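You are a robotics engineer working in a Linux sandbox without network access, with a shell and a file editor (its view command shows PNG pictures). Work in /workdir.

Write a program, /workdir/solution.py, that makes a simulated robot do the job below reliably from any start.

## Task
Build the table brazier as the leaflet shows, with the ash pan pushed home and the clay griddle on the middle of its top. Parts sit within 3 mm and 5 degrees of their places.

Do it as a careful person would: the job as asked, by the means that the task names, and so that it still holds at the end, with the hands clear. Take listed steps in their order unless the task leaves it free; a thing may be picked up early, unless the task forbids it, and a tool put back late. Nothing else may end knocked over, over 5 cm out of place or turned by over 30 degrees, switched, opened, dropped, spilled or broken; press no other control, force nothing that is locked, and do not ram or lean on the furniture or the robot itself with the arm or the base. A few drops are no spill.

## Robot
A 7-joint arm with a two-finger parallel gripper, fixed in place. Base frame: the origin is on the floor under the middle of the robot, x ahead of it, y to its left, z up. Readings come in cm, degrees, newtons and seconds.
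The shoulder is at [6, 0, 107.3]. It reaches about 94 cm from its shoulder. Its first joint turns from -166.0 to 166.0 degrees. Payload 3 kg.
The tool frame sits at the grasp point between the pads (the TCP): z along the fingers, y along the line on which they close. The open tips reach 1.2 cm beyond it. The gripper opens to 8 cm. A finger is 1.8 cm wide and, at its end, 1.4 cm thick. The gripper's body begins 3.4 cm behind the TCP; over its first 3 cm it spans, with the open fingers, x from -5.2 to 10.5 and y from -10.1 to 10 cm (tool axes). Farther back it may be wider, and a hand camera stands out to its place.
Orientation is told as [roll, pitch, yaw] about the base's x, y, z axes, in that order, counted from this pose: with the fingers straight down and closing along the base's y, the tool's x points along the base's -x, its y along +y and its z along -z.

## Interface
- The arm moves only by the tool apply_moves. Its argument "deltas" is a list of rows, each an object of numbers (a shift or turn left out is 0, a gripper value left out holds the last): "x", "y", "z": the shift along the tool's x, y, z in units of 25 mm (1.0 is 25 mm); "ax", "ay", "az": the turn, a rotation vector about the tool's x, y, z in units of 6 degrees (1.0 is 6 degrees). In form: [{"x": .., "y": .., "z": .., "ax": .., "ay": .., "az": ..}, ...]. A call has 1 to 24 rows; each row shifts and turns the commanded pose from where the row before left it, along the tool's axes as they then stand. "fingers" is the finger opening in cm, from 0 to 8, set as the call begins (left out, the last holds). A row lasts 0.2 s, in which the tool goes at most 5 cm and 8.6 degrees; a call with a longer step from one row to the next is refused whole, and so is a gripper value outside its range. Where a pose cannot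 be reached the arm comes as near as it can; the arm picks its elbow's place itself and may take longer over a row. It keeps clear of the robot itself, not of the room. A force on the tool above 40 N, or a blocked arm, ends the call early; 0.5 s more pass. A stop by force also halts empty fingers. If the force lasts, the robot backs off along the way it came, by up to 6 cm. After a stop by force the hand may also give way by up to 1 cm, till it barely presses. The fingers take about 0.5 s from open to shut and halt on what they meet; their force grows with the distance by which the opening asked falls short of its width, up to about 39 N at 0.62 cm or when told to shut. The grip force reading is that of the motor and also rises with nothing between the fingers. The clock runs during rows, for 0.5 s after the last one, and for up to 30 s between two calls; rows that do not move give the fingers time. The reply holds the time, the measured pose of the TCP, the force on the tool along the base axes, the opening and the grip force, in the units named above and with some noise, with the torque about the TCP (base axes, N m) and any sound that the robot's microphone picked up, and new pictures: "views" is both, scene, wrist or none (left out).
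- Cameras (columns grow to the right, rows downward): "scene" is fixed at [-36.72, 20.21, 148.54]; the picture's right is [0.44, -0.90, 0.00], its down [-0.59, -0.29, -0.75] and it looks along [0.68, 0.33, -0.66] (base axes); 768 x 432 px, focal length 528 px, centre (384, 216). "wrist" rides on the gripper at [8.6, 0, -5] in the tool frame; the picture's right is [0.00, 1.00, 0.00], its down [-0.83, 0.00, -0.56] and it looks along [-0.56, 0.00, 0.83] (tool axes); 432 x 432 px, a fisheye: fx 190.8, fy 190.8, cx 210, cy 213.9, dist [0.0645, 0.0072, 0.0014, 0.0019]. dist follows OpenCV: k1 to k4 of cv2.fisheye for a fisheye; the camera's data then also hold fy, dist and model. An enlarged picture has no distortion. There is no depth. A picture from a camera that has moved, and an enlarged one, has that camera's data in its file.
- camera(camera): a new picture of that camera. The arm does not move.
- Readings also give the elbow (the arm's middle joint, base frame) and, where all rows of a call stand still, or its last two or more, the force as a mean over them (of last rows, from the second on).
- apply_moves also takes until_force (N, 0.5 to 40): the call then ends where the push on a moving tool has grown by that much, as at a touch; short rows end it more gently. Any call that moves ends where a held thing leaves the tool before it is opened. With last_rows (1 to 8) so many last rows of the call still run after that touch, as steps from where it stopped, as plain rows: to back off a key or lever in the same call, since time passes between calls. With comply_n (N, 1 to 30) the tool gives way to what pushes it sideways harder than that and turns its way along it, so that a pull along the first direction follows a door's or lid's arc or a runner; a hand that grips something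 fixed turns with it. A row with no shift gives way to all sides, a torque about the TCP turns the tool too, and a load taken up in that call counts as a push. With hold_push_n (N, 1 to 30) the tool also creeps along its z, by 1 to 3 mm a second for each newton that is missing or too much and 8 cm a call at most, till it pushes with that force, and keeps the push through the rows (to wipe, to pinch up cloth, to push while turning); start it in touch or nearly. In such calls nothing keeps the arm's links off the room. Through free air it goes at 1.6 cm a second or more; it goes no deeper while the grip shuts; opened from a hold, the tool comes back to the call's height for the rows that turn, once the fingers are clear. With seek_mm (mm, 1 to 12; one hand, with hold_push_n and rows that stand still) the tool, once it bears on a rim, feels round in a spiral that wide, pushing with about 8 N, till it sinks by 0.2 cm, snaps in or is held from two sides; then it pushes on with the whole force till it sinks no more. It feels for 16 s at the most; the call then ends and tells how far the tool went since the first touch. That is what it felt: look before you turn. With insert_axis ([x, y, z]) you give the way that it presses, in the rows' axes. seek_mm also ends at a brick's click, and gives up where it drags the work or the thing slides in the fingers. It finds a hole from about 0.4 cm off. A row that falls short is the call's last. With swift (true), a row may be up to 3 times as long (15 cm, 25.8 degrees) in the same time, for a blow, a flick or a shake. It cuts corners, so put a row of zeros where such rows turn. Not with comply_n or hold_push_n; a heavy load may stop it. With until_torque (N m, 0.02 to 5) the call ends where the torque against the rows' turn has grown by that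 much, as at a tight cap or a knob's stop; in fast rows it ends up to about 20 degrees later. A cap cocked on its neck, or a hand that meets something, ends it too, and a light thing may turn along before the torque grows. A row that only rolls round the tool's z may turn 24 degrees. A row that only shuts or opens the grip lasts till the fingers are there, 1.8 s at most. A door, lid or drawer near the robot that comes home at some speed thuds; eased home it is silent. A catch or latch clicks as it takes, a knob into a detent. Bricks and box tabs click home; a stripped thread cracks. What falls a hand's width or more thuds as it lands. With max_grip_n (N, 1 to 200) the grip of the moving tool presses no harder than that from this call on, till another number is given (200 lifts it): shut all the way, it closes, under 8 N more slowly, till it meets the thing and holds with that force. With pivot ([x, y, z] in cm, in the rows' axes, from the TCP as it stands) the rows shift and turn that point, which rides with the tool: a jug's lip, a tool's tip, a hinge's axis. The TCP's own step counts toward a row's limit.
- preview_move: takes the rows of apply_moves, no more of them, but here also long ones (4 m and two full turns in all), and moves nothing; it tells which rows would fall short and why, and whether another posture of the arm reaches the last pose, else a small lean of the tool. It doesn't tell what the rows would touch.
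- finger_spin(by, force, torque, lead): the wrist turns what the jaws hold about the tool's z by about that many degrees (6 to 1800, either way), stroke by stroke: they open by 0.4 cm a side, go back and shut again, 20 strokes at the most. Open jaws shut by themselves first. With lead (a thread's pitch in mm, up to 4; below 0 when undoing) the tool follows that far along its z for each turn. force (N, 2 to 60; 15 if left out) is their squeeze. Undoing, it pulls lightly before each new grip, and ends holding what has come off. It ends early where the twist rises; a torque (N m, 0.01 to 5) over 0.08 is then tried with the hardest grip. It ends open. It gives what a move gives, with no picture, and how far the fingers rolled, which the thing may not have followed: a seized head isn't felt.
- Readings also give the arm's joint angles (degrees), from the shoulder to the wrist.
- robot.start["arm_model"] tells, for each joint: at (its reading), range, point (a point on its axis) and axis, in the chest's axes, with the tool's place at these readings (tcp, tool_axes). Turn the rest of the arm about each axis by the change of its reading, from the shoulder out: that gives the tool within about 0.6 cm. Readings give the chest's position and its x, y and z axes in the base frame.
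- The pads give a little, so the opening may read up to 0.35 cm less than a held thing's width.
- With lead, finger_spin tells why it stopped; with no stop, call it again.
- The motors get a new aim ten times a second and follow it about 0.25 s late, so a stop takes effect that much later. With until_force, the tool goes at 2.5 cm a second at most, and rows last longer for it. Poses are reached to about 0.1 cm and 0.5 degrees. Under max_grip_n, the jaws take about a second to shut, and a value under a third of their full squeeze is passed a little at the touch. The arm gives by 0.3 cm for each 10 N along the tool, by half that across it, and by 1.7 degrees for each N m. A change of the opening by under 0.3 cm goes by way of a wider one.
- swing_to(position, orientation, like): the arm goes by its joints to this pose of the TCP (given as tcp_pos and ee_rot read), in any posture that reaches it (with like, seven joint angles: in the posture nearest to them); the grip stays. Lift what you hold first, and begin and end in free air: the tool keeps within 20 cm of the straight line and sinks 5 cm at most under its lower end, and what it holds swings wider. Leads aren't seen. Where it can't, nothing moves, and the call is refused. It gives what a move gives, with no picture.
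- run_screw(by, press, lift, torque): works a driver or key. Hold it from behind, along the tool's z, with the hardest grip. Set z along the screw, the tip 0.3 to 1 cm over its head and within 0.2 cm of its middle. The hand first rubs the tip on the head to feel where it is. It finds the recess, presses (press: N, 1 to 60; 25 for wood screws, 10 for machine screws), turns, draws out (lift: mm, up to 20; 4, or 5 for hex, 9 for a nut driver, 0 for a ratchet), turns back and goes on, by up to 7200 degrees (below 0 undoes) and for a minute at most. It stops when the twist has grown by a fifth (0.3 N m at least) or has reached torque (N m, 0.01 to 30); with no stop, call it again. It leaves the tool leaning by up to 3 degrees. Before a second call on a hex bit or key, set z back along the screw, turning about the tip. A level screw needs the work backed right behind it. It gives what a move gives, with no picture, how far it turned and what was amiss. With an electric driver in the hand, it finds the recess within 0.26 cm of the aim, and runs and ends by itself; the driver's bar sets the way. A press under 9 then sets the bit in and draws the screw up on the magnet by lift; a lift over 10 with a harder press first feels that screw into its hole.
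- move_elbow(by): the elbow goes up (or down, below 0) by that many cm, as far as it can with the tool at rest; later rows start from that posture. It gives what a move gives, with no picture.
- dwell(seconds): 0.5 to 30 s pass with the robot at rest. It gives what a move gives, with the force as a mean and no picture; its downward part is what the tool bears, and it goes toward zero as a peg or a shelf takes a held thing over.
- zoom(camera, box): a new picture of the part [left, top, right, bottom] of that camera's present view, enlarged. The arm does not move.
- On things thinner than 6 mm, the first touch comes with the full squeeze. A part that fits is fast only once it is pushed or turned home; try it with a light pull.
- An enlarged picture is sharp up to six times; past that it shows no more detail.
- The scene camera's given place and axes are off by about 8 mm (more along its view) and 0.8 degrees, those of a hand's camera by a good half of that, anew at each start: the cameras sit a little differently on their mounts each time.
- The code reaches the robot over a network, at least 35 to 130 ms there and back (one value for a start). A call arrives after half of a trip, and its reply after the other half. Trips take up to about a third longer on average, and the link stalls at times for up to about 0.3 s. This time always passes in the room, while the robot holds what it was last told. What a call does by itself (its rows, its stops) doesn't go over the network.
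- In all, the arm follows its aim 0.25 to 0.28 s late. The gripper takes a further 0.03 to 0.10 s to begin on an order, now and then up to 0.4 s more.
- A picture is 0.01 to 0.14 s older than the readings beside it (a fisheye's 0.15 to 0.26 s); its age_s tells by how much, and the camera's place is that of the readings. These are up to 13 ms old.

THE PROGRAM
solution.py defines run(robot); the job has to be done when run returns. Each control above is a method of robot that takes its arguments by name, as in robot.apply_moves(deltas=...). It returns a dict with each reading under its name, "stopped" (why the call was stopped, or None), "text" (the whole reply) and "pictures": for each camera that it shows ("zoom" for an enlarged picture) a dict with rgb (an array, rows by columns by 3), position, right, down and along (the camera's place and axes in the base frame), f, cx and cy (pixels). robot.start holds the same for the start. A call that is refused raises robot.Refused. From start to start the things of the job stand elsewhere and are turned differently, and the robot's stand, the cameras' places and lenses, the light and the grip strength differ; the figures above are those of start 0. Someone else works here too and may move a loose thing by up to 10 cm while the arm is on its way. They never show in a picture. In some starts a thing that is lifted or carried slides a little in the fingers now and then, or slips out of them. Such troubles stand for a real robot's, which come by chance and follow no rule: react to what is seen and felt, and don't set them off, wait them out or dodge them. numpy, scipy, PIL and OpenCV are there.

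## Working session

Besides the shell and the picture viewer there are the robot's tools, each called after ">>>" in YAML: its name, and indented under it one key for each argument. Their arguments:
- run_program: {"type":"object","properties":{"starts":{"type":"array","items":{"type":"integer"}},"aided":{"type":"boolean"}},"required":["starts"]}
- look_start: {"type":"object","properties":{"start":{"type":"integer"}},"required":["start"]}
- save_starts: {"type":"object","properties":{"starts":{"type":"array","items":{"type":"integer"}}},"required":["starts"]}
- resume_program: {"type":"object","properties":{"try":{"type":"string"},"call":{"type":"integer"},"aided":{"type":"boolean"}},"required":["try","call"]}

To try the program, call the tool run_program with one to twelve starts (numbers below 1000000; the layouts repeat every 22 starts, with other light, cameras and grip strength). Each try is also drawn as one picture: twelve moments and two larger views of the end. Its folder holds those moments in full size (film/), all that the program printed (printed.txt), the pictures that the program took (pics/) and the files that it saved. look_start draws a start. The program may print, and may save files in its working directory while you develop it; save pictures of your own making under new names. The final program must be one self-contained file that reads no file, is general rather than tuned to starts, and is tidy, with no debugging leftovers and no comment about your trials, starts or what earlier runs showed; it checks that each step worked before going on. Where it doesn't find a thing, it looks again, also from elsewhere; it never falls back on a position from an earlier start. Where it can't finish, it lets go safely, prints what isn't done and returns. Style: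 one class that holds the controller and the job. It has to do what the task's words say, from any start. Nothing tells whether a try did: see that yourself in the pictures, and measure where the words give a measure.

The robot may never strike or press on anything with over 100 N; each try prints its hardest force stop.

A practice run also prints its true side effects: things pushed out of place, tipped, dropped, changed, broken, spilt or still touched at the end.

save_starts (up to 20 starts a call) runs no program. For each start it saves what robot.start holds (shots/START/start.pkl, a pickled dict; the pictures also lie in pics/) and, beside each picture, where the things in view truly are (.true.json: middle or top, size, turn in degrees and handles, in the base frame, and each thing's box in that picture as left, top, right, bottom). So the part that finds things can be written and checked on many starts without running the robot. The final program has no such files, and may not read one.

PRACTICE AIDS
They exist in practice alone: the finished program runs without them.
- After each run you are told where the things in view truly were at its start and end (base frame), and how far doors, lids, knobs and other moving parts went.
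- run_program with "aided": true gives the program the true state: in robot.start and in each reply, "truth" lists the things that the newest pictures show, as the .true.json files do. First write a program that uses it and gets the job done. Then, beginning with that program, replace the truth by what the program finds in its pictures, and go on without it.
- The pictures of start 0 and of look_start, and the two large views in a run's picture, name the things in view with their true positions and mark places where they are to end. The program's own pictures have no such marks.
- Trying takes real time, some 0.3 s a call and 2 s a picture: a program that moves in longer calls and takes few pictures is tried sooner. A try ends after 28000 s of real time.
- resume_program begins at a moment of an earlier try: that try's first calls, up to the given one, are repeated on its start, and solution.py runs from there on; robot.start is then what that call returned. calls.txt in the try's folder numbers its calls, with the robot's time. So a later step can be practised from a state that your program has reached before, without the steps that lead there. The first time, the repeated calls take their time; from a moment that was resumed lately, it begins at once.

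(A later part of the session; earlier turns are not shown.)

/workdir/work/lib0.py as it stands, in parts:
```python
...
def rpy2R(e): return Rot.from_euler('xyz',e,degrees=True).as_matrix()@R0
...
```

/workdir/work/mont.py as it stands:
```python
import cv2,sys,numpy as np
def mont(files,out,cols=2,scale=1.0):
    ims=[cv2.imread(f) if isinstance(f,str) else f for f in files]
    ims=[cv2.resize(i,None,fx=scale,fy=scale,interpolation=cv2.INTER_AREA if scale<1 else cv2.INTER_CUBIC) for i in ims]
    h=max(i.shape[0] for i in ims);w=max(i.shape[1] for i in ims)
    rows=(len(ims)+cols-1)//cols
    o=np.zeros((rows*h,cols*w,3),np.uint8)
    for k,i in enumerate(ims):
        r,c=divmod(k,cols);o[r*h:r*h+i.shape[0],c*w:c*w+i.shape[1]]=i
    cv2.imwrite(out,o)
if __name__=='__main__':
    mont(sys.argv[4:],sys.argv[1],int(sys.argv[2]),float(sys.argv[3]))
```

View /workdir/work/m1.png

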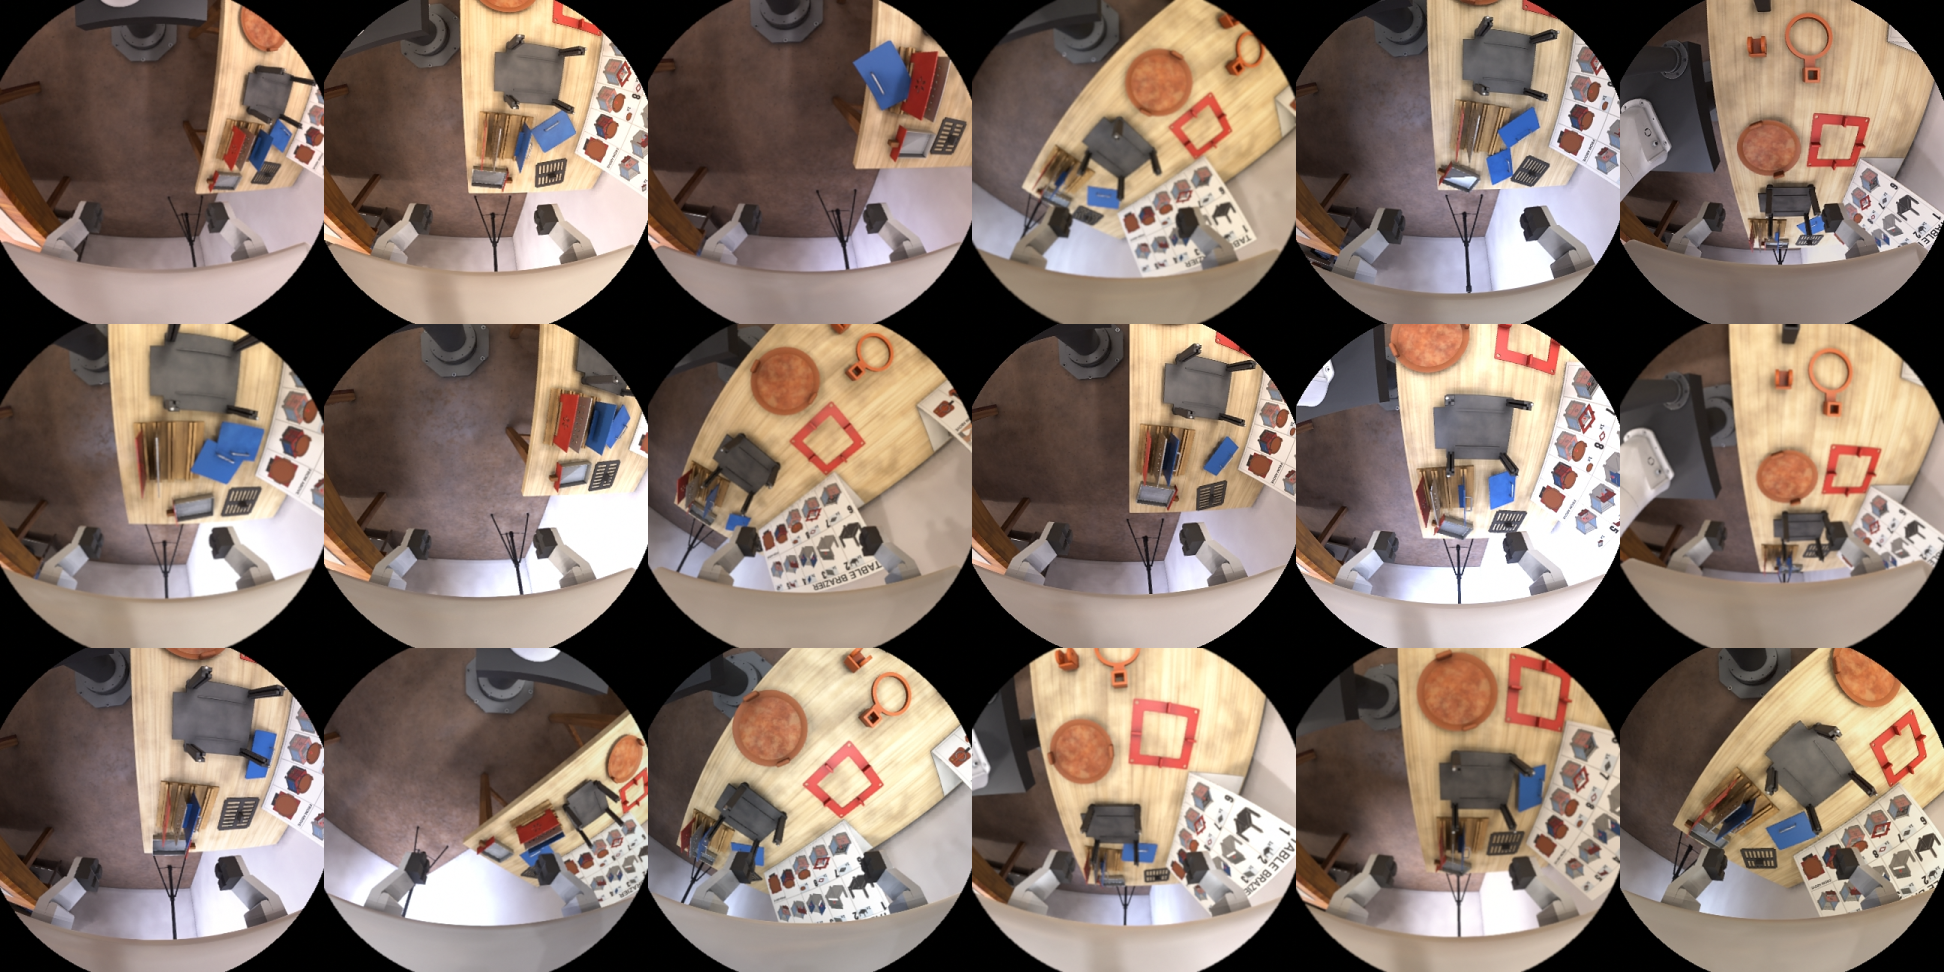

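```bash
cd /workdir; mkdir -p src; cat > src/a_head.py <<'E'
"""Builds the table brazier.

Every part is found by fitting its shape to the hand camera's pictures, once on the
table and once more in the fingers, and is then brought home under force control.
Lengths are in cm, angles in degrees, poses are 4 x 4 matrices in the robot's frame.
"""
from itertools import product
from types import SimpleNamespace as Record

import cv2
import numpy as np
from scipy.spatial.transform import Rotation

X, Y, Z = np.eye(3)


# ---------------------------------------------------------------- poses

def shift(x=0.0, y=0.0, z=0.0):
    pose = np.eye(4)
    pose[:3, 3] = x, y, z
    return pose


def turn(axis, degrees):
    pose = np.eye(4)
    pose[:3, :3] = cv2.Rodrigues(np.radians(degrees) * np.asarray(axis, float))[0]
    return pose


def nudge(step):
    """The pose of a shift (cm) and a rotation vector (radians)."""
    pose = shift(*step[:3])
    pose[:3, :3] = cv2.Rodrigues(np.array(step[3:], float))[0]
    return pose


def inverse(pose):
    back = np.eye(4)
    back[:3, :3] = pose[:3, :3].T
    back[:3, 3] = -pose[:3, 3] @ pose[:3, :3]
    return back


def carry(pose, points):
    return np.asarray(points, float) @ pose[:3, :3].T + pose[:3, 3]


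def rotation_vector(matrix):
    return Rotation.from_matrix(matrix[:3, :3]).as_rotvec()


def gap(a, b):
    """Distance and angle between two poses."""
    between = inverse(a) @ b
    return np.linalg.norm(between[:3, 3]), np.degrees(np.linalg.norm(rotation_vector(between)))


def heading(vector):
    return np.degrees(np.arctan2(vector[1], vector[0]))


def slant(vector):
    """Angle between a unit vector and straight up."""
    return np.degrees(np.arccos(np.clip(vector[2], -1, 1)))


def wrap(degrees):
    return (degrees + 180) % 360 - 180


def unit(vector):
    return vector / np.maximum(np.linalg.norm(vector, axis=-1, keepdims=True), 1e-9)


E
cat > src/b_shape.py <<'E'
# ---------------------------------------------------------------- shapes

def rectangle(x0, x1, y0, y1):
    return [(x0, y0), (x1, y0), (x1, y1), (x0, y1)]


def circle(x, y, radius, sides=16):
    angles = np.arange(sides) * 2 * np.pi / sides
    return np.c_[x + radius * np.cos(angles), y + radius * np.sin(angles)]


def prism(outline, low, high, tint, place=np.eye(4), holes=(), ends=(0, 1), blocks=None):
    """An outline (anticlockwise) drawn out along z: its edges, and boxes that fill it.

    An edge is its two ends and the normals of its two faces. `ends` tells which of the
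    lower and upper rims stand free.
    """
    edges = []
    for ring in [np.array(outline, float)] + [np.array(hole, float)[::-1] for hole in holes]:
        along = unit(np.roll(ring, -1, 0) - ring)
        outward = np.c_[along[:, 1], -along[:, 0], np.zeros(len(ring))]
        for i, corner in enumerate(ring):
            following = ring[(i + 1) % len(ring)]
            for end in ends:
                height = high if end else low
                edges.append([(*corner, height), (*following, height), outward[i], Z if end else -Z])
            if np.cross(outward[i - 1], outward[i])[2] > 0 and high - low > 0.5:
                edges.append([(*corner, low), (*corner, high), outward[i - 1], outward[i]])
    edges = np.array(edges, float) @ place[:3, :3].T
    edges[:, :2] += place[:3, 3]
    if blocks is None:
        (x0, y0), (x1, y1) = np.min(outline, 0), np.max(outline, 0)
        blocks = [(x0, x1, y0, y1)]
    corners = [carry(place, [(x0, y0, low), (x1, y1, high)]) for x0, x1, y0, y1 in blocks]
    return Record(edges=edges, tint=tint, boxes=[(c.min(0), c.max(0)) for c in corners])


def block(x0, x1, y0, y1, z0, z1, tint, **options):
    return prism(rectangle(x0, x1, y0, y1), z0, z1, tint, **options)


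def shape(*solids, spacing=0.3):
    """A part: points along its edges, to fit to pictures, and boxes, to hide things and to avoid."""
    rows, tints, owners = [], [], []
    for number, solid in enumerate(solids):
        for start, end, first, second in solid.edges:
            count = max(1, int(round(np.linalg.norm(end - start) / spacing)))
            for fraction in (np.arange(count) + 0.5) / count:
                rows.append([start + fraction * (end - start), unit(end - start), first, second])
            tints += [solid.tint] * count
            owners += [number] * count
    rows = np.array(rows)
    return Record(points=rows[:, 0], tangents=rows[:, 1], first=rows[:, 2], second=rows[:, 3],
                  tints=np.array(tints), owners=np.array(owners),
                  boxes=np.array([box for solid in solids for box in solid.boxes]),
                  box_owners=np.array([n for n, solid in enumerate(solids) for _ in solid.boxes]))


E
cat > src/d_vision.py <<'E'
# ---------------------------------------------------------------- pictures

def ramp(value, none, full):
    return np.clip((value - none) / (full - none), 0, 1)


def tint_maps(rgb):
    """For each tint, how well the colours go with it, from 0 to 1."""
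    logs = np.log(rgb + 6.0)
    red, yellow = logs[..., 0] - logs[..., 1], logs[..., 1] - logs[..., 2]
    light = rgb.mean(-1)
    grey = ramp(red, 0.30, 0.18) * ramp(red, -0.25, -0.12) * ramp(yellow, 0.24, 0.14)
    maps = {ANY: np.ones_like(red),
            BLUE: ramp(-red - yellow, 0.25, 0.55),
            RED: ramp(red - yellow, 0.30, 0.55) * ramp(red, 0.45, 0.7),
            CLAY: ramp(red, 0.30, 0.42) * ramp(red - yellow, 0.65, 0.45) * ramp(red - yellow, -0.15, 0.0),
            IRON: grey * ramp(light, 165, 125),
            STEEL: np.maximum(grey, 0.35),
            PAPER: ramp(yellow, 0.19, 0.12) * ramp(np.abs(red), 0.25, 0.15) * ramp(light, 120, 160)}
    return np.stack([maps[tint] for tint in sorted(maps)], -1).astype(np.float32)


def project(view, points):
    """Pixels of points that are given in the camera's frame."""
    x, y, z = np.moveaxis(points, -1, 0)
    if view.dist is None:
        scale = view.f / np.maximum(z, 1e-3)
    else:
        radius = np.maximum(np.hypot(x, y), 1e-9)
        angle = np.arctan2(radius, z)
        scale = view.f * angle * np.polyval([*view.dist[::-1], 1], angle * angle) / radius
    return np.stack([view.cx + scale * x, view.cy + scale * y], -1)


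def in_picture(view, points, pixels, margin):
    height, width = view.rgb.shape[:2]
    u, v = np.moveaxis(pixels, -1, 0)
    inside = (u > margin) & (v > margin) & (u < width - margin - 1) & (v < height - margin - 1)
    return inside & (points[..., 2] > view.cone * np.linalg.norm(points, axis=-1))


def sample(image, pixels):
    pixels = pixels.astype(np.float32)
    return cv2.remap(image, pixels[..., 0], pixels[..., 1], cv2.INTER_LINEAR,
                     borderMode=cv2.BORDER_REPLICATE)


def crossed(boxes, eye, points):
    """For each point and box: does the box stand between the point and the eye?"""
    ray = (eye - points).astype(np.float32)
    ray[np.abs(ray) < 1e-6] = 1e-6
    enter, leave = np.float32(0.004), np.float32(1)
    for axis in range(3):
        a, b = ((boxes[:, side, axis].astype(np.float32) - points[:, axis, None].astype(np.float32))
                / ray[:, axis, None] for side in (0, 1))
        enter, leave = np.maximum(enter, np.minimum(a, b)), np.minimum(leave, np.maximum(a, b))
    return enter < leave


def hidden(points, eye, screens):
    """Which points the screens (pairs of pose and boxes) hide from the eye."""
    result = np.zeros(len(points), bool)
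    for pose, boxes in screens:
        back = inverse(pose)
        result |= crossed(boxes, carry(back, eye), carry(back, points)).any(1)
    return result


def outline(view, camera, part, pose, screens):
    """The points of a part that make up its outline in a view: numbers, pixels, outward normals."""
    to_camera = inverse(camera) @ pose
    eye = inverse(to_camera)[:3, 3]
    sight = eye - part.points
    faces = (np.sum(sight * part.first, 1) > 0) != (np.sum(sight * part.second, 1) > 0)
    index = np.flatnonzero(faces)
    points = carry(to_camera, part.points[index])
    index = index[in_picture(view, points, project(view, points), 4)]
    covered = crossed(part.boxes, eye, part.points[index]) & (part.owners[index, None] != part.box_owners)
    index = index[~covered.any(1)]
    index = index[~hidden(carry(pose, part.points[index]), camera[:3, 3], screens)]
    points = part.points[index]
    pixels = project(view, carry(to_camera, points))
    along = project(view, carry(to_camera, points + 0.02 * part.tangents[index])) - pixels
    normals = unit(along[:, ::-1] * (1, -1))
    out = np.cross(part.tangents[index], unit(sight[index]))
    out *= np.sign(np.sum(out * (part.first[index] + part.second[index]), 1))[:, None]
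    step = np.sum((project(view, carry(to_camera, points + 0.02 * unit(out))) - pixels) * normals, 1)
    return index, pixels, normals * np.sign(step)[:, None], np.maximum(np.abs(step) / 0.02, 1e-3)


def find_edges(view, pixels, normals, tints, reach):
    """Looks across an outline for the step from the part's tint to another.

    Gives each step's offset along the normal (pixels) and how clear it is (0 to 1).
    """
    span = int(np.ceil(min(reach.max(), 60))) + 4
    steps = np.arange(-span, span + 1.0)
    lines = pixels[:, None] + steps[None, :, None] * normals[:, None]
    side = 1.2 * (normals[:, ::-1] * (1, -1))[:, None]
    colours = sum(sample(view.rgb, lines + k * side) for k in (-1, 0, 1)) / 3
    own = np.take_along_axis(tint_maps(colours), tints[:, None, None], 2)[..., 0]
    slope = np.linalg.norm(colours[:, 2:] - colours[:, :-2], axis=2)
    before, here, after = slope[:, 1:-3], slope[:, 2:-2], slope[:, 3:-1]
    inner = np.maximum(own[:, :-6], own[:, 1:-5])
    outer = np.where((tints == ANY)[:, None], 0.5, np.minimum(own[:, 6:], own[:, 5:-1]))
    clear = here ** 2 / (here ** 2 + 18.0 ** 2) * inner * (1 - 0.6 * outer)
    clear *= (here >= before) & (here > after)
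    offsets = steps[3:-3] + 0.5 * (before - after) / np.minimum(before + after - 2 * here, -1e-6)
    near = np.exp(-(steps[3:-3] / reach[:, None]) ** 2) * (np.abs(steps[3:-3]) <= reach[:, None] + 1)
    best = np.argmax(clear * near * np.sqrt(here), 1)[:, None]
    pick = lambda values: np.take_along_axis(values, best, 1)[:, 0]
    return np.clip(pick(offsets), -span, span), pick(clear * (near > 0))


E
cat > work/dev.py <<'E'
import sys,pickle,glob,os
sys.path.insert(0,'/workdir/work')
from mont import mont
def load(*names):
    g={}
    src=''.join(open(f).read() for f in sorted(glob.glob('/workdir/src/*.py')) if not names or os.path.basename(f)[0] in names)
    exec(compile(src,'src','exec'),g)
    return g
E
python3 - <<'E'
import sys,pickle,numpy as np
sys.path.insert(0,'/workdir/work')
from lib0 import *
for r in ('004_start13','005_start0'):
  L=pickle.load(open(f'/workdir/runs/{r}/log.pkl','rb'))
  for p in [p for p in L if p['kind']=='wrist'][:7]:
    R=rpy2R(p['rpy']); print((R.T@(p['position']-p['tcp'])).round(3),(R.T@p['along']).round(4),(R.T@p['right']).round(4))
E
```

```text
[ 8.549e+00  8.000e-03 -5.082e+00] [-5.633e-01 -8.000e-04  8.263e-01] [2.0e-04 1.0e+00 1.1e-03]
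[ 8.579  0.012 -5.029] [-5.628e-01 -6.000e-04  8.265e-01] [0.e+00 1.e+00 7.e-04]
[ 8.64   0.058 -5.04 ] [-0.5624  0.0011  0.8269] [ 9.e-04  1.e+00 -8.e-04]
[ 8.581 -0.03  -5.03 ] [-5.623e-01  2.000e-04  8.269e-01] [-1.e-04  1.e+00 -3.e-04]
[ 8.625 -0.082 -5.039] [-0.5629  0.      0.8266] [-0.e+00  1.e+00  1.e-04]
[ 8.602  0.053 -5.016] [-5.631e-01  3.000e-04  8.263e-01] [-0.e+00  1.e+00 -3.e-04]
[ 8.651  0.062 -5.042] [-5.634e-01 -2.000e-04  8.262e-01] [-9.e-04  1.e+00 -3.e-04]
[ 8.679e+00 -7.000e-03 -5.065e+00] [-5.630e-01 -5.000e-04  8.265e-01] [-1.800e-03  9.999e-01 -7.000e-04]
[ 8.625  0.021 -5.03 ] [-5.632e-01  2.000e-04  8.263e-01] [-3.e-04  1.e+00 -4.e-04]
[ 8.665e+00  3.000e-03 -5.067e+00] [-5.635e-01  5.000e-04  8.261e-01] [-3.e-04  1.e+00 -8.e-04]
[ 8.666  0.072 -4.999] [-0.5638 -0.0009  0.8259] [-1.3e-03  1.0e+00  2.0e-04]
[ 8.655  0.051 -5.058] [-0.5638 -0.0014  0.8259] [-1.3e-03  1.0e+00  8.0e-04]
[ 8.668 -0.057 -5.081] [-5.618e-01  6.000e-04  8.272e-01] [-0.0013  1.     -0.0017]
```

```bash
cd /workdir; python3 - <<'E'
s=open('src/b_shape.py').read()
s=s.replace("def rectangle(","ANY, BLUE, RED, CLAY, IRON, STEEL, PAPER = range(7)\n\n\ndef rectangle(",1)
open('src/b_shape.py','w').write(s)
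E
cat > work/geo.py <<'E'
from dev import *
globals().update(load('a','b','d'))
def mkview(p):
    T=np.eye(4);T[:3,:3]=np.c_[p['right'],p['down'],p['along']];T[:3,3]=p['position']
    u,_,v=np.linalg.svd(T[:3,:3]);T[:3,:3]=u@v
    fish=p.get('model')=='fisheye'
    return Record(rgb=cv2.GaussianBlur(p['rgb'].astype(np.float32),(0,0),0.7),raw=p['rgb'],f=p['f'],cx=p['cx'],cy=p['cy'],dist=p['dist'] if fish else None,cone=np.cos(np.radians(61)),nominal=T,tag=p['tag'],grip=p['grip'],kind=p['kind'])
MOUNT=np.eye(4);a=np.radians(34.27);MOUNT[:3,:3]=np.c_[Y,[-np.cos(a),0,-np.sin(a)],[-np.sin(a),0,np.cos(a)]];MOUNT[:3,3]=8.62,0,-5.04
def handscreen(v):
    g=v.grip/2
    return (v.nominal@inverse(MOUNT),np.array([[(-3,-10,-10),(3,10,-3)],[(-1.5,g-.5,-3),(1.5,g+2.6,1.6)],[(-1.5,-g-2.6,-3),(1.5,-g+.5,1.6)]]))
def devfit(views,objs,cal,freecal=True,reaches=(0.8,0.5,0.3,0.2,0.12,0.08,0.06,0.05),perview=False,verbose=True):
    """objs: Record(make,par,free,pose,dof,tags)"""
    groups=sorted(set(v.tag for v in views)); pv={g:np.eye(4) for g in groups}
    for it,reach in enumerate(reaches):
        n=6;sl=[]
        for o in objs:
            o.part=o.make(**o.par); o.d=[]
            for k in o.free:
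                for e in (1e-4,-1e-4):
                    q=o.make(**{**o.par,k:o.par[k]+e})
                    if len(q.points)==len(o.part.points): break
                o.d.append((q.points-o.part.points)/e)
            sl.append(n);n+=6+len(o.free)
        npv=n;n+=6*len(groups)
        H=np.zeros((n,n));g=np.zeros(n);res={}
        for v in views:
            cam=v.nominal@pv[v.tag]@cal
            for o,s0 in zip(objs,sl):
                if o.tags and not any(v.tag.startswith(t) for t in o.tags): continue
                scr=[handscreen(v)]+[(q.pose,q.part.boxes) for q in objs if q is not o]
                idx,px,nr,sc=outline(v,cam,o.part,o.pose,scr)
                if len(idx)<3: continue
                off,cl=find_edges(v,px,nr,o.part.tints[idx],np.maximum(reach*sc,2.5))
                C=inverse(cam)@o.pose;P=o.part.points[idx];Q=carry(C,P)
                G=np.stack([np.sum((project(v,Q+1e-3*e)-px)*nr,1)/1e-3 for e in np.eye(3)],1)
                J=np.zeros((len(idx),n));J[:,:3]=-G;J[:,3:6]=-np.cross(Q,G)
                k0=npv+6*groups.index(v.tag);J[:,k0:k0+6]=J[:,:6]
                Gw=G@cam[:3,:3].T;J[:,s0:s0+3]=Gw;J[:,s0+3:s0+6]=np.cross(P@o.pose[:3,:3].T,Gw)
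                for k,d in enumerate(o.d): J[:,s0+6+k]=np.sum((d[idx]@C[:3,:3].T)*G,1)
                c=np.maximum(reach*sc*0.5,1.0)
                w=cl/(1+(off/c)**2)**2/(1+(sc*0.012)**2)
                H+=J.T@(J*w[:,None]);g+=J.T@(w*off)
                m=cl>0.3
                res.setdefault(v.tag,[]).append((off/sc)[m])
        pr=np.zeros(n);pr[:6]=[5,5,5,2e4,2e4,2e4] if freecal else 1e12
        pr[npv:]=np.tile([400]*3+[1e6]*3,len(groups)) if perview else 1e13
        for k,gname in enumerate(groups):
            cur=np.r_[pv[gname][:3,3],rotation_vector(pv[gname])];g[npv+6*k:npv+6*k+6]-=pr[npv+6*k:npv+6*k+6]*cur*perview
        for o,s0 in zip(objs,sl):
            pr[s0:s0+6]=np.where(o.dof,[1,1,1,50,50,50],1e12);pr[s0+6:s0+6+len(o.free)]=5
        x=np.linalg.solve(H+np.diag(pr),g)
        cal=cal@nudge(x[:6])
        for k,gname in enumerate(groups): pv[gname]=pv[gname]@nudge(x[npv+6*k:npv+6*k+6])
        for o,s0 in zip(objs,sl):
            N=nudge(x[s0:s0+6]);o.pose=o.pose.copy();o.pose[:3,:3]=N[:3,:3]@o.pose[:3,:3];o.pose[:3,3]+=x[s0:s0+3]
            for k,key in enumerate(o.free): o.par[key]+=x[s0+6+k]
    if verbose:
        print('cal',cal[:3,3].round(3),np.degrees(rotation_vector(cal)).round(2))
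        print('res',{t:(len(np.concatenate(r)),round(float(np.median(np.abs(np.concatenate(r)))),4)) for t,r in res.items()})
        if perview:
            for k,T in pv.items(): print('  pv',k,T[:3,3].round(3),np.degrees(rotation_vector(T)).round(3))
        for o in objs:
            print(o.make.__name__,o.pose[:3,3].round(3),Rotation.from_matrix(o.pose[:3,:3]).as_euler('xyz',degrees=True).round(2),{k:round(float(o.par[k]),3) for k in o.free})
    for v in views: v.camera=v.nominal@pv[v.tag]@cal
    return cal
def overlay(v,objs,scale=1.0):
    im=cv2.resize(v.raw[...,::-1].copy(),None,fx=scale,fy=scale,interpolation=cv2.INTER_CUBIC)
    for o in objs:
        part=o.make(**o.par)
        idx,px,nr,sc=outline(v,v.camera,part,o.pose,[(q.pose,q.make(**q.par).boxes) for q in objs if q is not o])
        for p in px: cv2.circle(im,tuple(np.round(((p+.5)*scale-.5)*8).astype(int)),8,(0,255,0),-1,cv2.LINE_AA,3)
    cv2.putText(im,v.tag,(5,20),0,.6,(0,255,255),2)
    return im
import inspect
def obj(make,pose,free='',dof=(1,1,1,0,0,1),tags=None,**kw):
    par={k:p.default for k,p in inspect.signature(make).parameters.items()};par.update(kw)
    return Record(make=make,par=par,free=free.split(),pose=pose,dof=np.array(dof,bool),tags=tags)
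def rounded(h,r):
    return np.concatenate([np.array([(sx*(h-r)+r*np.cos(a),sy*(h-r)+r*np.sin(a)) for a in np.radians(q*90+np.array([0,45,90]))]) for q,(sx,sy) in enumerate([(1,1),(-1,1),(-1,-1),(1,-1)])])
def base(h=7.8,z0=1.2,z1=1.6,ay=10.5,ax=5.0,pi=5.8,po=7.4,pt=10.9,pin=6.9,pr=0.3,ph=11.9,g0=6.4,g1=6.8,gd=6.4,rx=4.35,ry0=-5,ry1=5.5):
    o=list(map(tuple,rounded(h,0.8)));o=o[:9]+[(-ax,-h),(-ax,-ay),(ax,-ay),(ax,-h)]+o[9:]
    s=[prism(o,z0,z1,IRON,blocks=[(-h,h,-h,h),(-ax,ax,-ay,-h)])]
    for q in range(4):
        T=turn(Z,90*q)
        s+=[block(pi,po,pi,po,z1,pt,IRON,place=T,ends=(1,)),prism(circle(pin,pin,pr,12),pt,ph-0.1,ANY,place=T,ends=(1,))]
    return shape(*s,spacing=0.2)
E
cat > work/g1.py <<'E'
from geo import *
L=pickle.load(open('/workdir/runs/004_start13/log.pkl','rb'))
V=[mkview(p) for p in L if p['kind']=='zoom']
b=obj(base,shift(28.5,50.45,74),'')
cal=devfit(V,[b],np.eye(4),reaches=(1.2,1,.8,.6,.5,.4,.3))
b.free='h z0 z1 ay ax pi po pt pin pr ph'.split();b.dof[2]=0;b.pose[2,3]=74
cal=devfit(V,[b],cal)
cal=devfit(V,[b],cal,reaches=(.1,.08,.06,.05,.05),perview=True)
pickle.dump(cal,open('cal004.pkl','wb'))
mont([overlay(V[i],[b],1.3) for i in (0,1,3,8,10,16)],'m1.png',3)
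E
cd work; time python3 g1.py
```

```text
cal [ 0.165  0.319 -0.552] [-0.01 -0.18  0.17]
res {'v0': (1209, 0.0243), 'v1': (1324, 0.0279), 'v2': (1084, 0.0271), 'v3': (1189, 0.0292), 'v4': (1252, 0.0276), 'v5': (1143, 0.0278)}
base [28.494 50.574 74.001] [ 0.   -0.   -0.28] {}
cal [ 0.179  0.276 -0.769] [-0.24 -0.21  0.21]
res {'v0': (1176, 0.0152), 'v1': (1295, 0.0145), 'v2': (1023, 0.0141), 'v3': (1182, 0.0194), 'v4': (1213, 0.0135), 'v5': (1150, 0.0138)}
base [28.493 50.574 74.   ] [ 0.   -0.   -0.33] {'h': 7.872, 'z0': 1.145, 'z1': 1.685, 'ay': 10.58, 'ax': 5.01, 'pi': 5.846, 'po': 7.438, 'pt': 10.901, 'pin': 6.997, 'pr': 0.305, 'ph': 11.874}
cal [ 0.087  0.428 -1.398] [-0.24  0.04  0.  ]
res {'v0': (1178, 0.0067), 'v1': (1339, 0.0098), 'v2': (1054, 0.0143), 'v3': (1228, 0.0137), 'v4': (1250, 0.0112), 'v5': (1184, 0.0133)}
  pv v0 [ 0.023 -0.051  0.073] [ 0.01   0.014 -0.02 ]
  pv v1 [-0.013  0.014 -0.028] [ 0.    -0.002 -0.006]
  pv v2 [ 0.012  0.007 -0.027] [-0.03  -0.016 -0.013]
  pv v3 [-0.011  0.019 -0.018] [ 0.022 -0.025  0.006]
  pv v4 [-0.016  0.008 -0.023] [-0.01   0.025  0.005]
  pv v5 [0.005 0.002 0.025] [0.007 0.004 0.028]
base [28.499 50.579 74.   ] [ 0.   -0.   -0.04] {'h': 8.059, 'z0': 1.037, 'z1': 1.621, 'ay': 10.835, 'ax': 5.151, 'pi': 5.988, 'po': 7.62, 'pt': 11.047, 'pin': 7.165, 'pr': 0.312, 'ph': 12.062}
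real	0m7.037s
user	0m9.764s
sys	0m0.256s
```

View /workdir/work/m1.png

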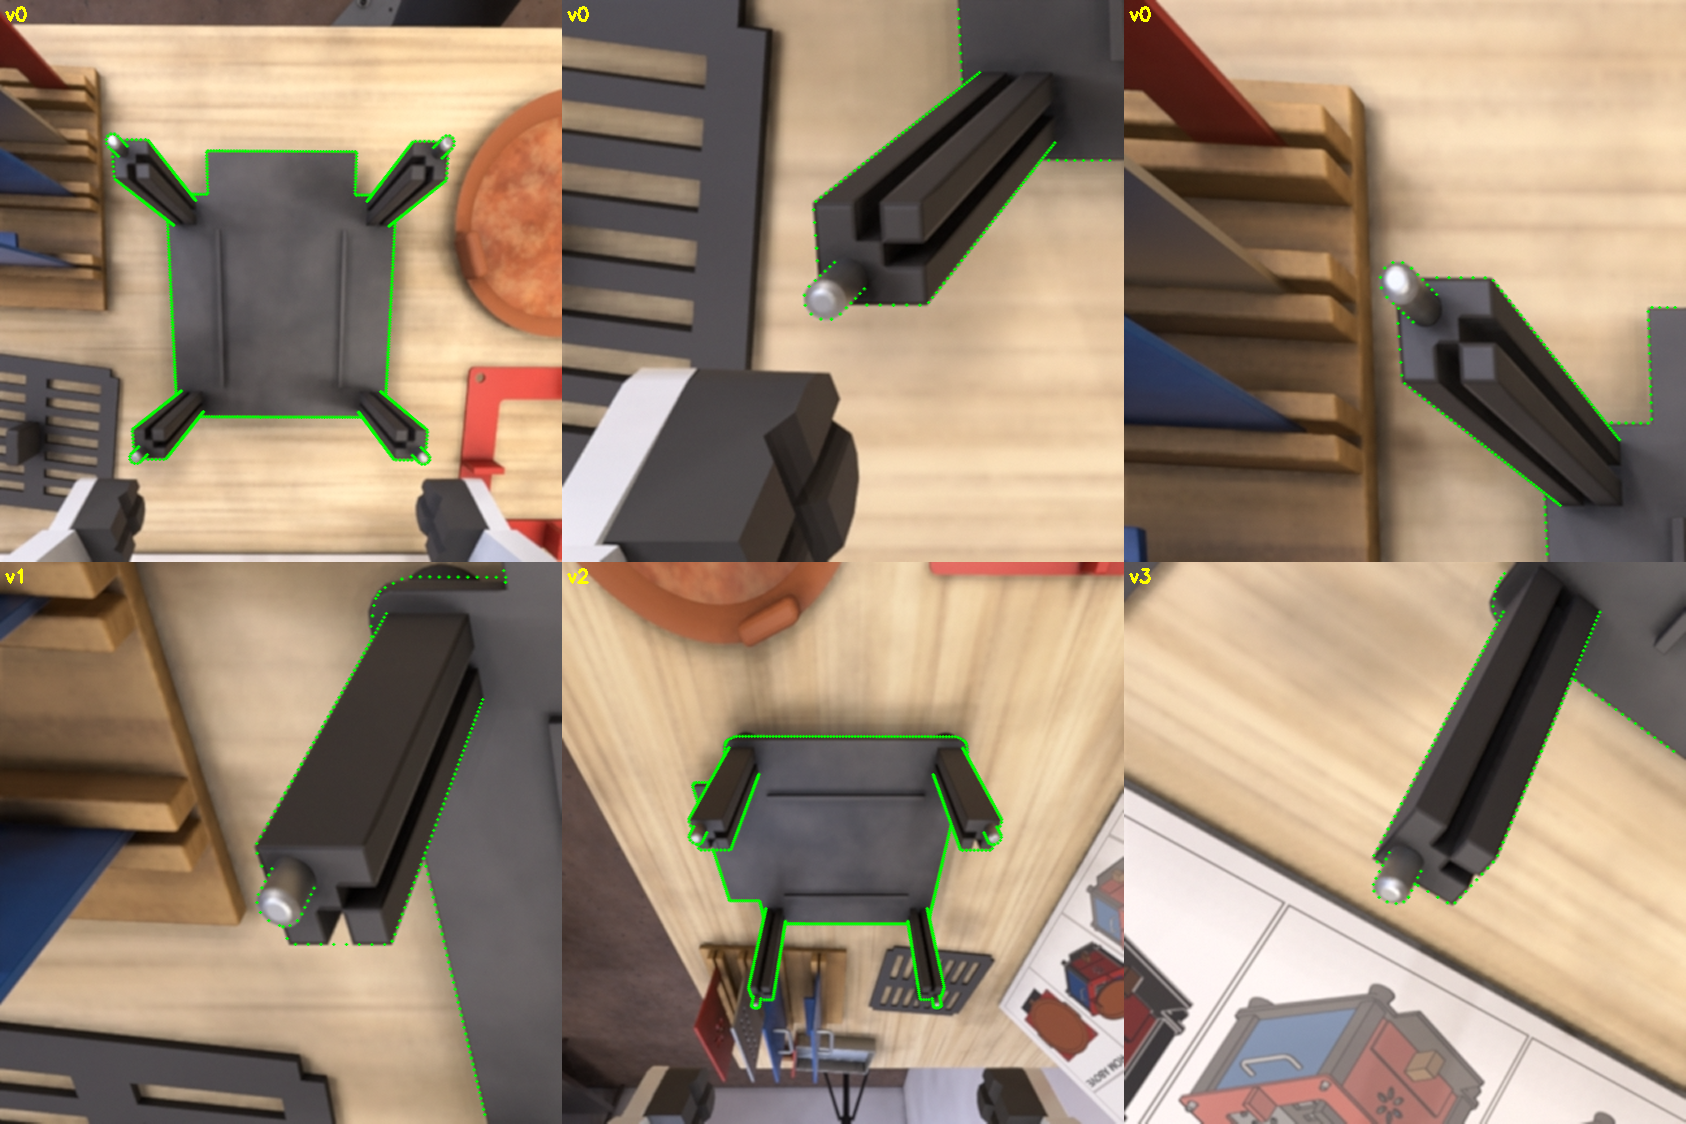

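```bash
cd /workdir/work; cat > g1.py <<'E'
from geo import *
from lib0 import rpy2R
L=pickle.load(open('/workdir/runs/004_start13/log.pkl','rb'))
V=[mkview(p) for p in L if p['kind']=='zoom']
b=obj(base,shift(28.5,50.45,74),'',z1=1.7,z0=1.2,pin=6.95)
cal=devfit(V,[b],np.eye(4),reaches=(1.2,1,.8,.6,.5,.4,.3),verbose=False)
b.free='z0 z1 ax pi po pt pin pr ph'.split();b.dof[2]=0;b.pose[2,3]=74
cal=devfit(V,[b],cal,reaches=(.2,.1,.08,.06,.05,.05),perview=True)
pickle.dump(cal,open('cal004.pkl','wb'))
for p,v in zip([p for p in L if p['kind']=='zoom'][::5],V[::5]):
    T=np.eye(4);T[:3,:3]=rpy2R(p['rpy']);T[:3,3]=p['tcp']
    D=inverse(T@MOUNT)@v.camera@inverse(cal); D2=inverse(v.nominal)@v.camera@inverse(cal)
    print(D[:3,3].round(3),np.degrees(rotation_vector(D)).round(2),D2[:3,3].round(3),np.degrees(rotation_vector(D2)).round(2))
# orthographic cut at the post tops
def ortho(v,T,x0,x1,y0,y1,z,k=150):
    xs=np.arange(x0,x1,1/k);ys=np.arange(y0,y1,1/k);G=np.stack(np.meshgrid(xs,ys)+(np.full((len(ys),len(xs)),z),),-1)
    im=sample(v.raw.astype(np.float32),project(v,carry(inverse(v.camera)@T,G)))
    im=np.clip(255*(im/255)**0.6,0,255).astype(np.uint8)[...,::-1].copy()
    for t in np.arange(np.ceil(x0*5)/5,x1,.2): u=int((t-x0)*k);cv2.line(im,(u,0),(u,12),(0,0,255));cv2.putText(im,f'{t:.1f}',(u-10,22),0,.33,(0,0,255))
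    for t in np.arange(np.ceil(y0*5)/5,y1,.2): u=int((t-y0)*k);cv2.line(im,(0,u),(12,u),(0,0,255));cv2.putText(im,f'{t:.1f}',(14,u+3),0,.33,(0,0,255))
    return im
ims=[ortho(V[i],b.pose@turn(Z,q),5.3,7.9,5.3,7.9,b.par['pt']) for i,q in ((1,0),(2,90),(3,-90),(4,180))]
mont(ims,'m1.png',4)
E
python3 g1.py
```

```text
cal [ 0.081  0.243 -0.596] [-0.23  0.04 -0.  ]
res {'v0': (1185, 0.0071), 'v1': (1293, 0.0095), 'v2': (1013, 0.0136), 'v3': (1179, 0.0112), 'v4': (1208, 0.0109), 'v5': (1140, 0.0116)}
  pv v0 [ 0.021 -0.003  0.001] [ 0.018  0.012 -0.019]
  pv v1 [-0.016 -0.004 -0.007] [ 0.003  0.    -0.007]
  pv v2 [ 0.003 -0.003  0.004] [-0.032 -0.027 -0.026]
  pv v3 [-0.003  0.003  0.002] [ 0.022 -0.023  0.014]
  pv v4 [-0.002 -0.001  0.003] [-0.01   0.038  0.02 ]
  pv v5 [-0.002  0.007 -0.003] [-0.    -0.     0.018]
base [28.502 50.565 74.   ] [ 0.   -0.   -0.04] {'z0': 1.217, 'z1': 1.761, 'ax': 4.989, 'pi': 5.802, 'po': 7.382, 'pt': 10.882, 'pin': 6.941, 'pr': 0.303, 'ph': 11.868}
[0.038 0.079 0.006] [ 0.   -0.04 -0.05] [ 0.021 -0.003  0.001] [ 0.02  0.01 -0.02]
[-0.003  0.024  0.025] [ 0.03 -0.03 -0.02] [-0.016 -0.004 -0.007] [ 0.    0.   -0.01]
[ 0.06  -0.019 -0.007] [ 0.02  0.04 -0.04] [ 0.003 -0.003  0.004] [-0.03 -0.03 -0.03]
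[-0.026  0.034  0.038] [ 0.07 -0.03  0.04] [-0.003  0.003  0.002] [ 0.02 -0.02  0.01]
[-0.074 -0.005  0.001] [0.01 0.03 0.02] [-0.002 -0.001  0.003] [-0.01  0.04  0.02]
[0.051 0.009 0.027] [0.   0.02 0.02] [-0.002  0.007 -0.003] [-0.   -0.    0.02]
```

View /workdir/work/m1.png

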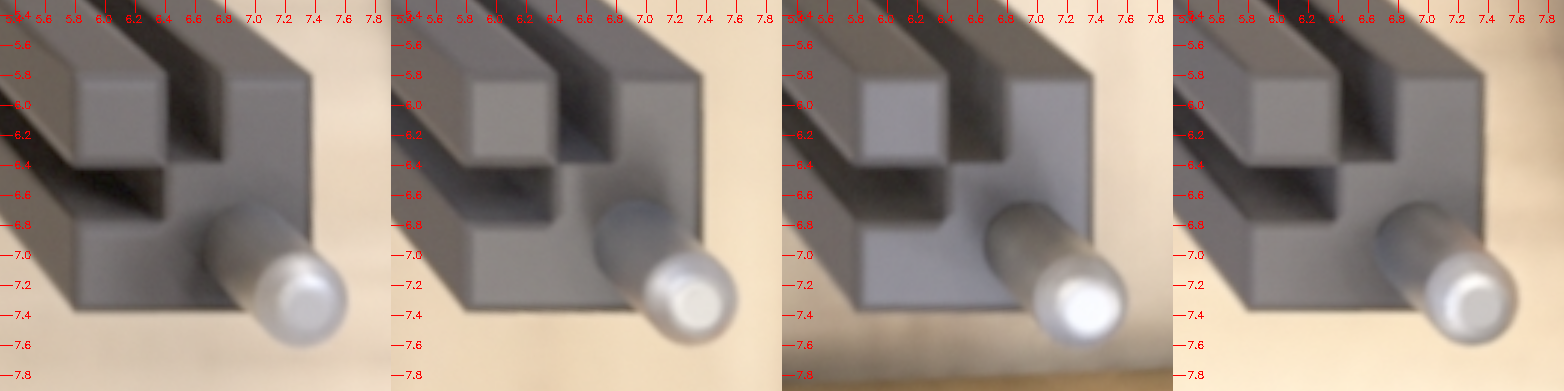

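```bash
cd /workdir/work; cat >> geo.py <<'E'
UP=turn(X,90)
def plate(c=0.3): return [(-6.3+c,0),(6.3-c,0),(6.3,c),(6.3,9),(-6.3,9),(-6.3,c)]
def hwall(c=0.3,cz=0.4,hx=2.4,hy=1.8,hz=6.8,hr=0.25,lx=4.0,ly=1.35,l0=3.8,l1=4.1,t=0.1):
    o=[(-6.3+c,0),(6.3-c,0),(6.3,cz),(6.3,9),(-6.3,9),(-6.3,cz)]
    s=[prism(o,-t,t,BLUE,place=UP),block(-lx,lx,-ly,-t,l0,l1,BLUE),
       prism(circle(0,0,hr,12),-hx+.45,hx-.45,STEEL,place=shift(0,hy,hz)@turn(Y,90),ends=())]
    for k in (-1,1): s.append(prism(circle(0,0,hr,12),t,hy-.45,STEEL,place=shift(k*hx,0,hz)@turn(X,-90),ends=()))
    return shape(*s,spacing=.2)
def dwall(nx=4.3,nz=3.0,t=0.1):
    c=.3;o=[(-6.3+c,0),(-nx,0),(-nx,nz),(nx,nz),(nx,0),(6.3-c,0),(6.3,.4),(6.3,9),(-6.3,9),(-6.3,.4)]
    return shape(prism(o,-t,t,RED,place=UP,blocks=[(-6.3,6.3,nz,9),(-6.3,-nx,0,nz),(nx,6.3,0,nz)]),spacing=.2)
def pwall(t=.1): return shape(prism(plate(),-t,t,ANY,place=UP),spacing=.2)
def pan(w=4.0,l=12.0,h=2.4,fw=4.8,ft=0.3,fh=3.4,f0=0.0,kw=0.7,kl=2.5,k0=0.6,k1=2.8):
    return shape(block(-w,w,0,l,0,h,STEEL),block(-fw,fw,-ft,0,f0,fh,RED),block(-kw,kw,-ft-kl,-ft,k0,k1,CLAY),spacing=.2)
def grate(h=6.3,n=5.65,t=0.4,fx=1.3,fy=0.4,fh=3.0,sp=1.55,sw=0.4,s0=1.0,s1=5.0):
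    o=[];
    for q in range(4): o+=[tuple(carry(turn(Z,90*q),(*p,0))[:2]) for p in ((h,n),(n,n),(n,h))]
    holes=[rectangle(k*sp-sw,k*sp+sw,a,b) for k in range(-3,4) for a,b in ((s0,s1),(-s1,-s0))]
    return shape(prism(o,0,t,IRON,holes=holes),block(-fx,fx,-fy,fy,t,fh,IRON,ends=(1,)),spacing=.2)
def frame(h=7.8,i=5.0,t=0.3,hp=6.95,hr=0.45,t0=5.1,t1=7.8,tw=0.3,th=2.1):
    holes=[rounded(i,.3)]+[circle(a*hp,b*hp,hr,12) for a in(-1,1) for b in (-1,1)]
    return shape(prism(rounded(h,.5),0,t,RED,holes=holes,blocks=[(-h,h,i,h),(-h,h,-h,-i),(i,h,-i,i),(-h,-i,-i,i)]),*[block(t0,t1,-tw,tw,t,th,RED,place=turn(Z,90*q),ends=(1,)) for q in range(4)],spacing=.2)
def griddle(r=8.15,z0=1.0,z1=1.4,l0=7.3,l1=8.3,lw=1.6,lh=3.0):
    return shape(prism(circle(0,0,r,72),z0,z1,CLAY,blocks=[(-5.5,5.5,-5.5,5.5)]),*[block(l0,l1,-lw,lw,z1,lh,CLAY,place=turn(Z,q),ends=(1,)) for q in (0,180)],spacing=.25)
def rack(a=7.5,b=8.0,t=0.8,ra=7.0,rw=0.8,rh=2.2,g=.2,s0=-6.0,s1=-2.8,s2=0.4,s3=5.0):
    s=[block(-a,a,-b,b,0,t,ANY)]
    for y in (s0,s1,s2,s3): s+=[block(-ra,ra,y+g,y+g+rw,t,rh,ANY,ends=(1,)),block(-ra,ra,y-g-rw,y-g,t,rh,ANY,ends=(1,))]
    return shape(*s,spacing=.3)
def at(x,y,z,yaw): return shift(x,y,z)@turn(Z,yaw)
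E
cat > g2.py <<'E'
from geo import *
L=pickle.load(open('/workdir/runs/006_start35/log.pkl','rb'))
V=[mkview(p) for p in L if p['kind']=='zoom' and p['tag'][:3] in('gra','pan','rac','bas')]
b=obj(base,shift(28.5,50.5,74),'',z1=1.78,z0=1.2,pin=6.95)
W=(1,1,0,1,0,1)
O=[b,obj(grate,at(48.1,60.4,74,82),dof=(1,1,0,0,0,1)),obj(pan,at(64.9,47,74,-8)@shift(0,-4.6,0),dof=(1,1,0,0,0,1)),
 obj(dwall,at(48.5,36.1,74.8,-3),dof=W),obj(pwall,at(48.6,39.4,74.8,-3),dof=W),obj(hwall,at(48.8,42.5,74.8,-3),dof=W),obj(hwall,at(49,47.1,74.8,-3),dof=W),obj(rack,at(48.8,42.2,74,-3),dof=(1,1,0,0,0,1))]
cal=devfit(V,O[:4],np.eye(4),reaches=(1.2,1,.8,.6,.5,.4,.3,.3),verbose=False)
cal=devfit(V,O,cal,reaches=(.5,.4,.3,.3),verbose=False)
O[1].free='n t fx fy sp sw s0 s1'.split();O[2].free='w l h ft f0 kw kl k0 k1'.split();O[3].free=['nx','nz']
for o in O[5:7]: o.free='hx hy hz hr lx ly l0 l1'.split()
O[7].free='ra rw g s0 s1 s2 s3'.split()
cal=devfit(V,O,cal,reaches=(.5,.4,.4,.3,.3,.2,.2,.15,.1,.08,.06))
pickle.dump(cal,open('cal006.pkl','wb'))
mont([overlay(v,O,1.1) for v in V[:8]],'m1.png',4)
E
time python3 g2.py
```

```text
cal [0.419 0.11  0.222] [ 0.55 -0.28  0.43]
res {'grate0': (918, 0.0063), 'grate1': (1011, 0.0052), 'pan0': (478, 0.0142), 'pan1': (671, 0.0177), 'pan2': (412, 0.0191), 'rack0': (1419, 0.0124), 'rack1': (1052, 0.0288), 'rack2': (1524, 0.0127), 'rack3': (1115, 0.0148), 'base0': (209, 0.0152)}
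base [28.461 50.553 74.022] [-0.    0.   -0.15] {}
grate [48.102 60.468 74.   ] [-0.    0.   82.18] {'n': 5.653, 't': 0.401, 'fx': 1.301, 'fy': 0.466, 'sp': 1.503, 'sw': 0.402, 's0': 0.808, 's1': 4.997}
pan [64.191 42.461 74.   ] [-0.   -0.   -8.18] {'w': 3.984, 'l': 12.029, 'h': 2.325, 'ft': 0.228, 'f0': 0.02, 'kw': 0.656, 'kl': 2.501, 'k0': 0.523, 'k1': 2.467}
dwall [48.434 36.272 74.8  ] [ 2.05  0.1  -2.69] {'nx': 4.303, 'nz': 2.977}
pwall [48.618 39.042 74.8  ] [-2.31 -0.11 -2.63] {}
hwall [48.728 42.616 74.8  ] [ 1.66  0.08 -2.64] {'hx': 2.534, 'hy': 1.811, 'hz': 6.887, 'hr': 0.118, 'lx': 4.0, 'ly': 1.492, 'l0': 3.558, 'l1': 3.75}
hwall [48.922 47.292 74.8  ] [ 2.15  0.1  -2.68] {'hx': 2.49, 'hy': 1.741, 'hz': 6.849, 'hr': 0.195, 'lx': 3.988, 'ly': 1.514, 'l0': 3.525, 'l1': 3.808}
rack [48.698 42.201 74.   ] [ 0.    0.   -2.63] {'ra': 7.459, 'rw': 0.55, 'g': 0.192, 's0': -5.971, 's1': -2.724, 's2': 0.432, 's3': 5.039}
real	0m17.459s
user	0m22.392s
sys	0m0.085s
```

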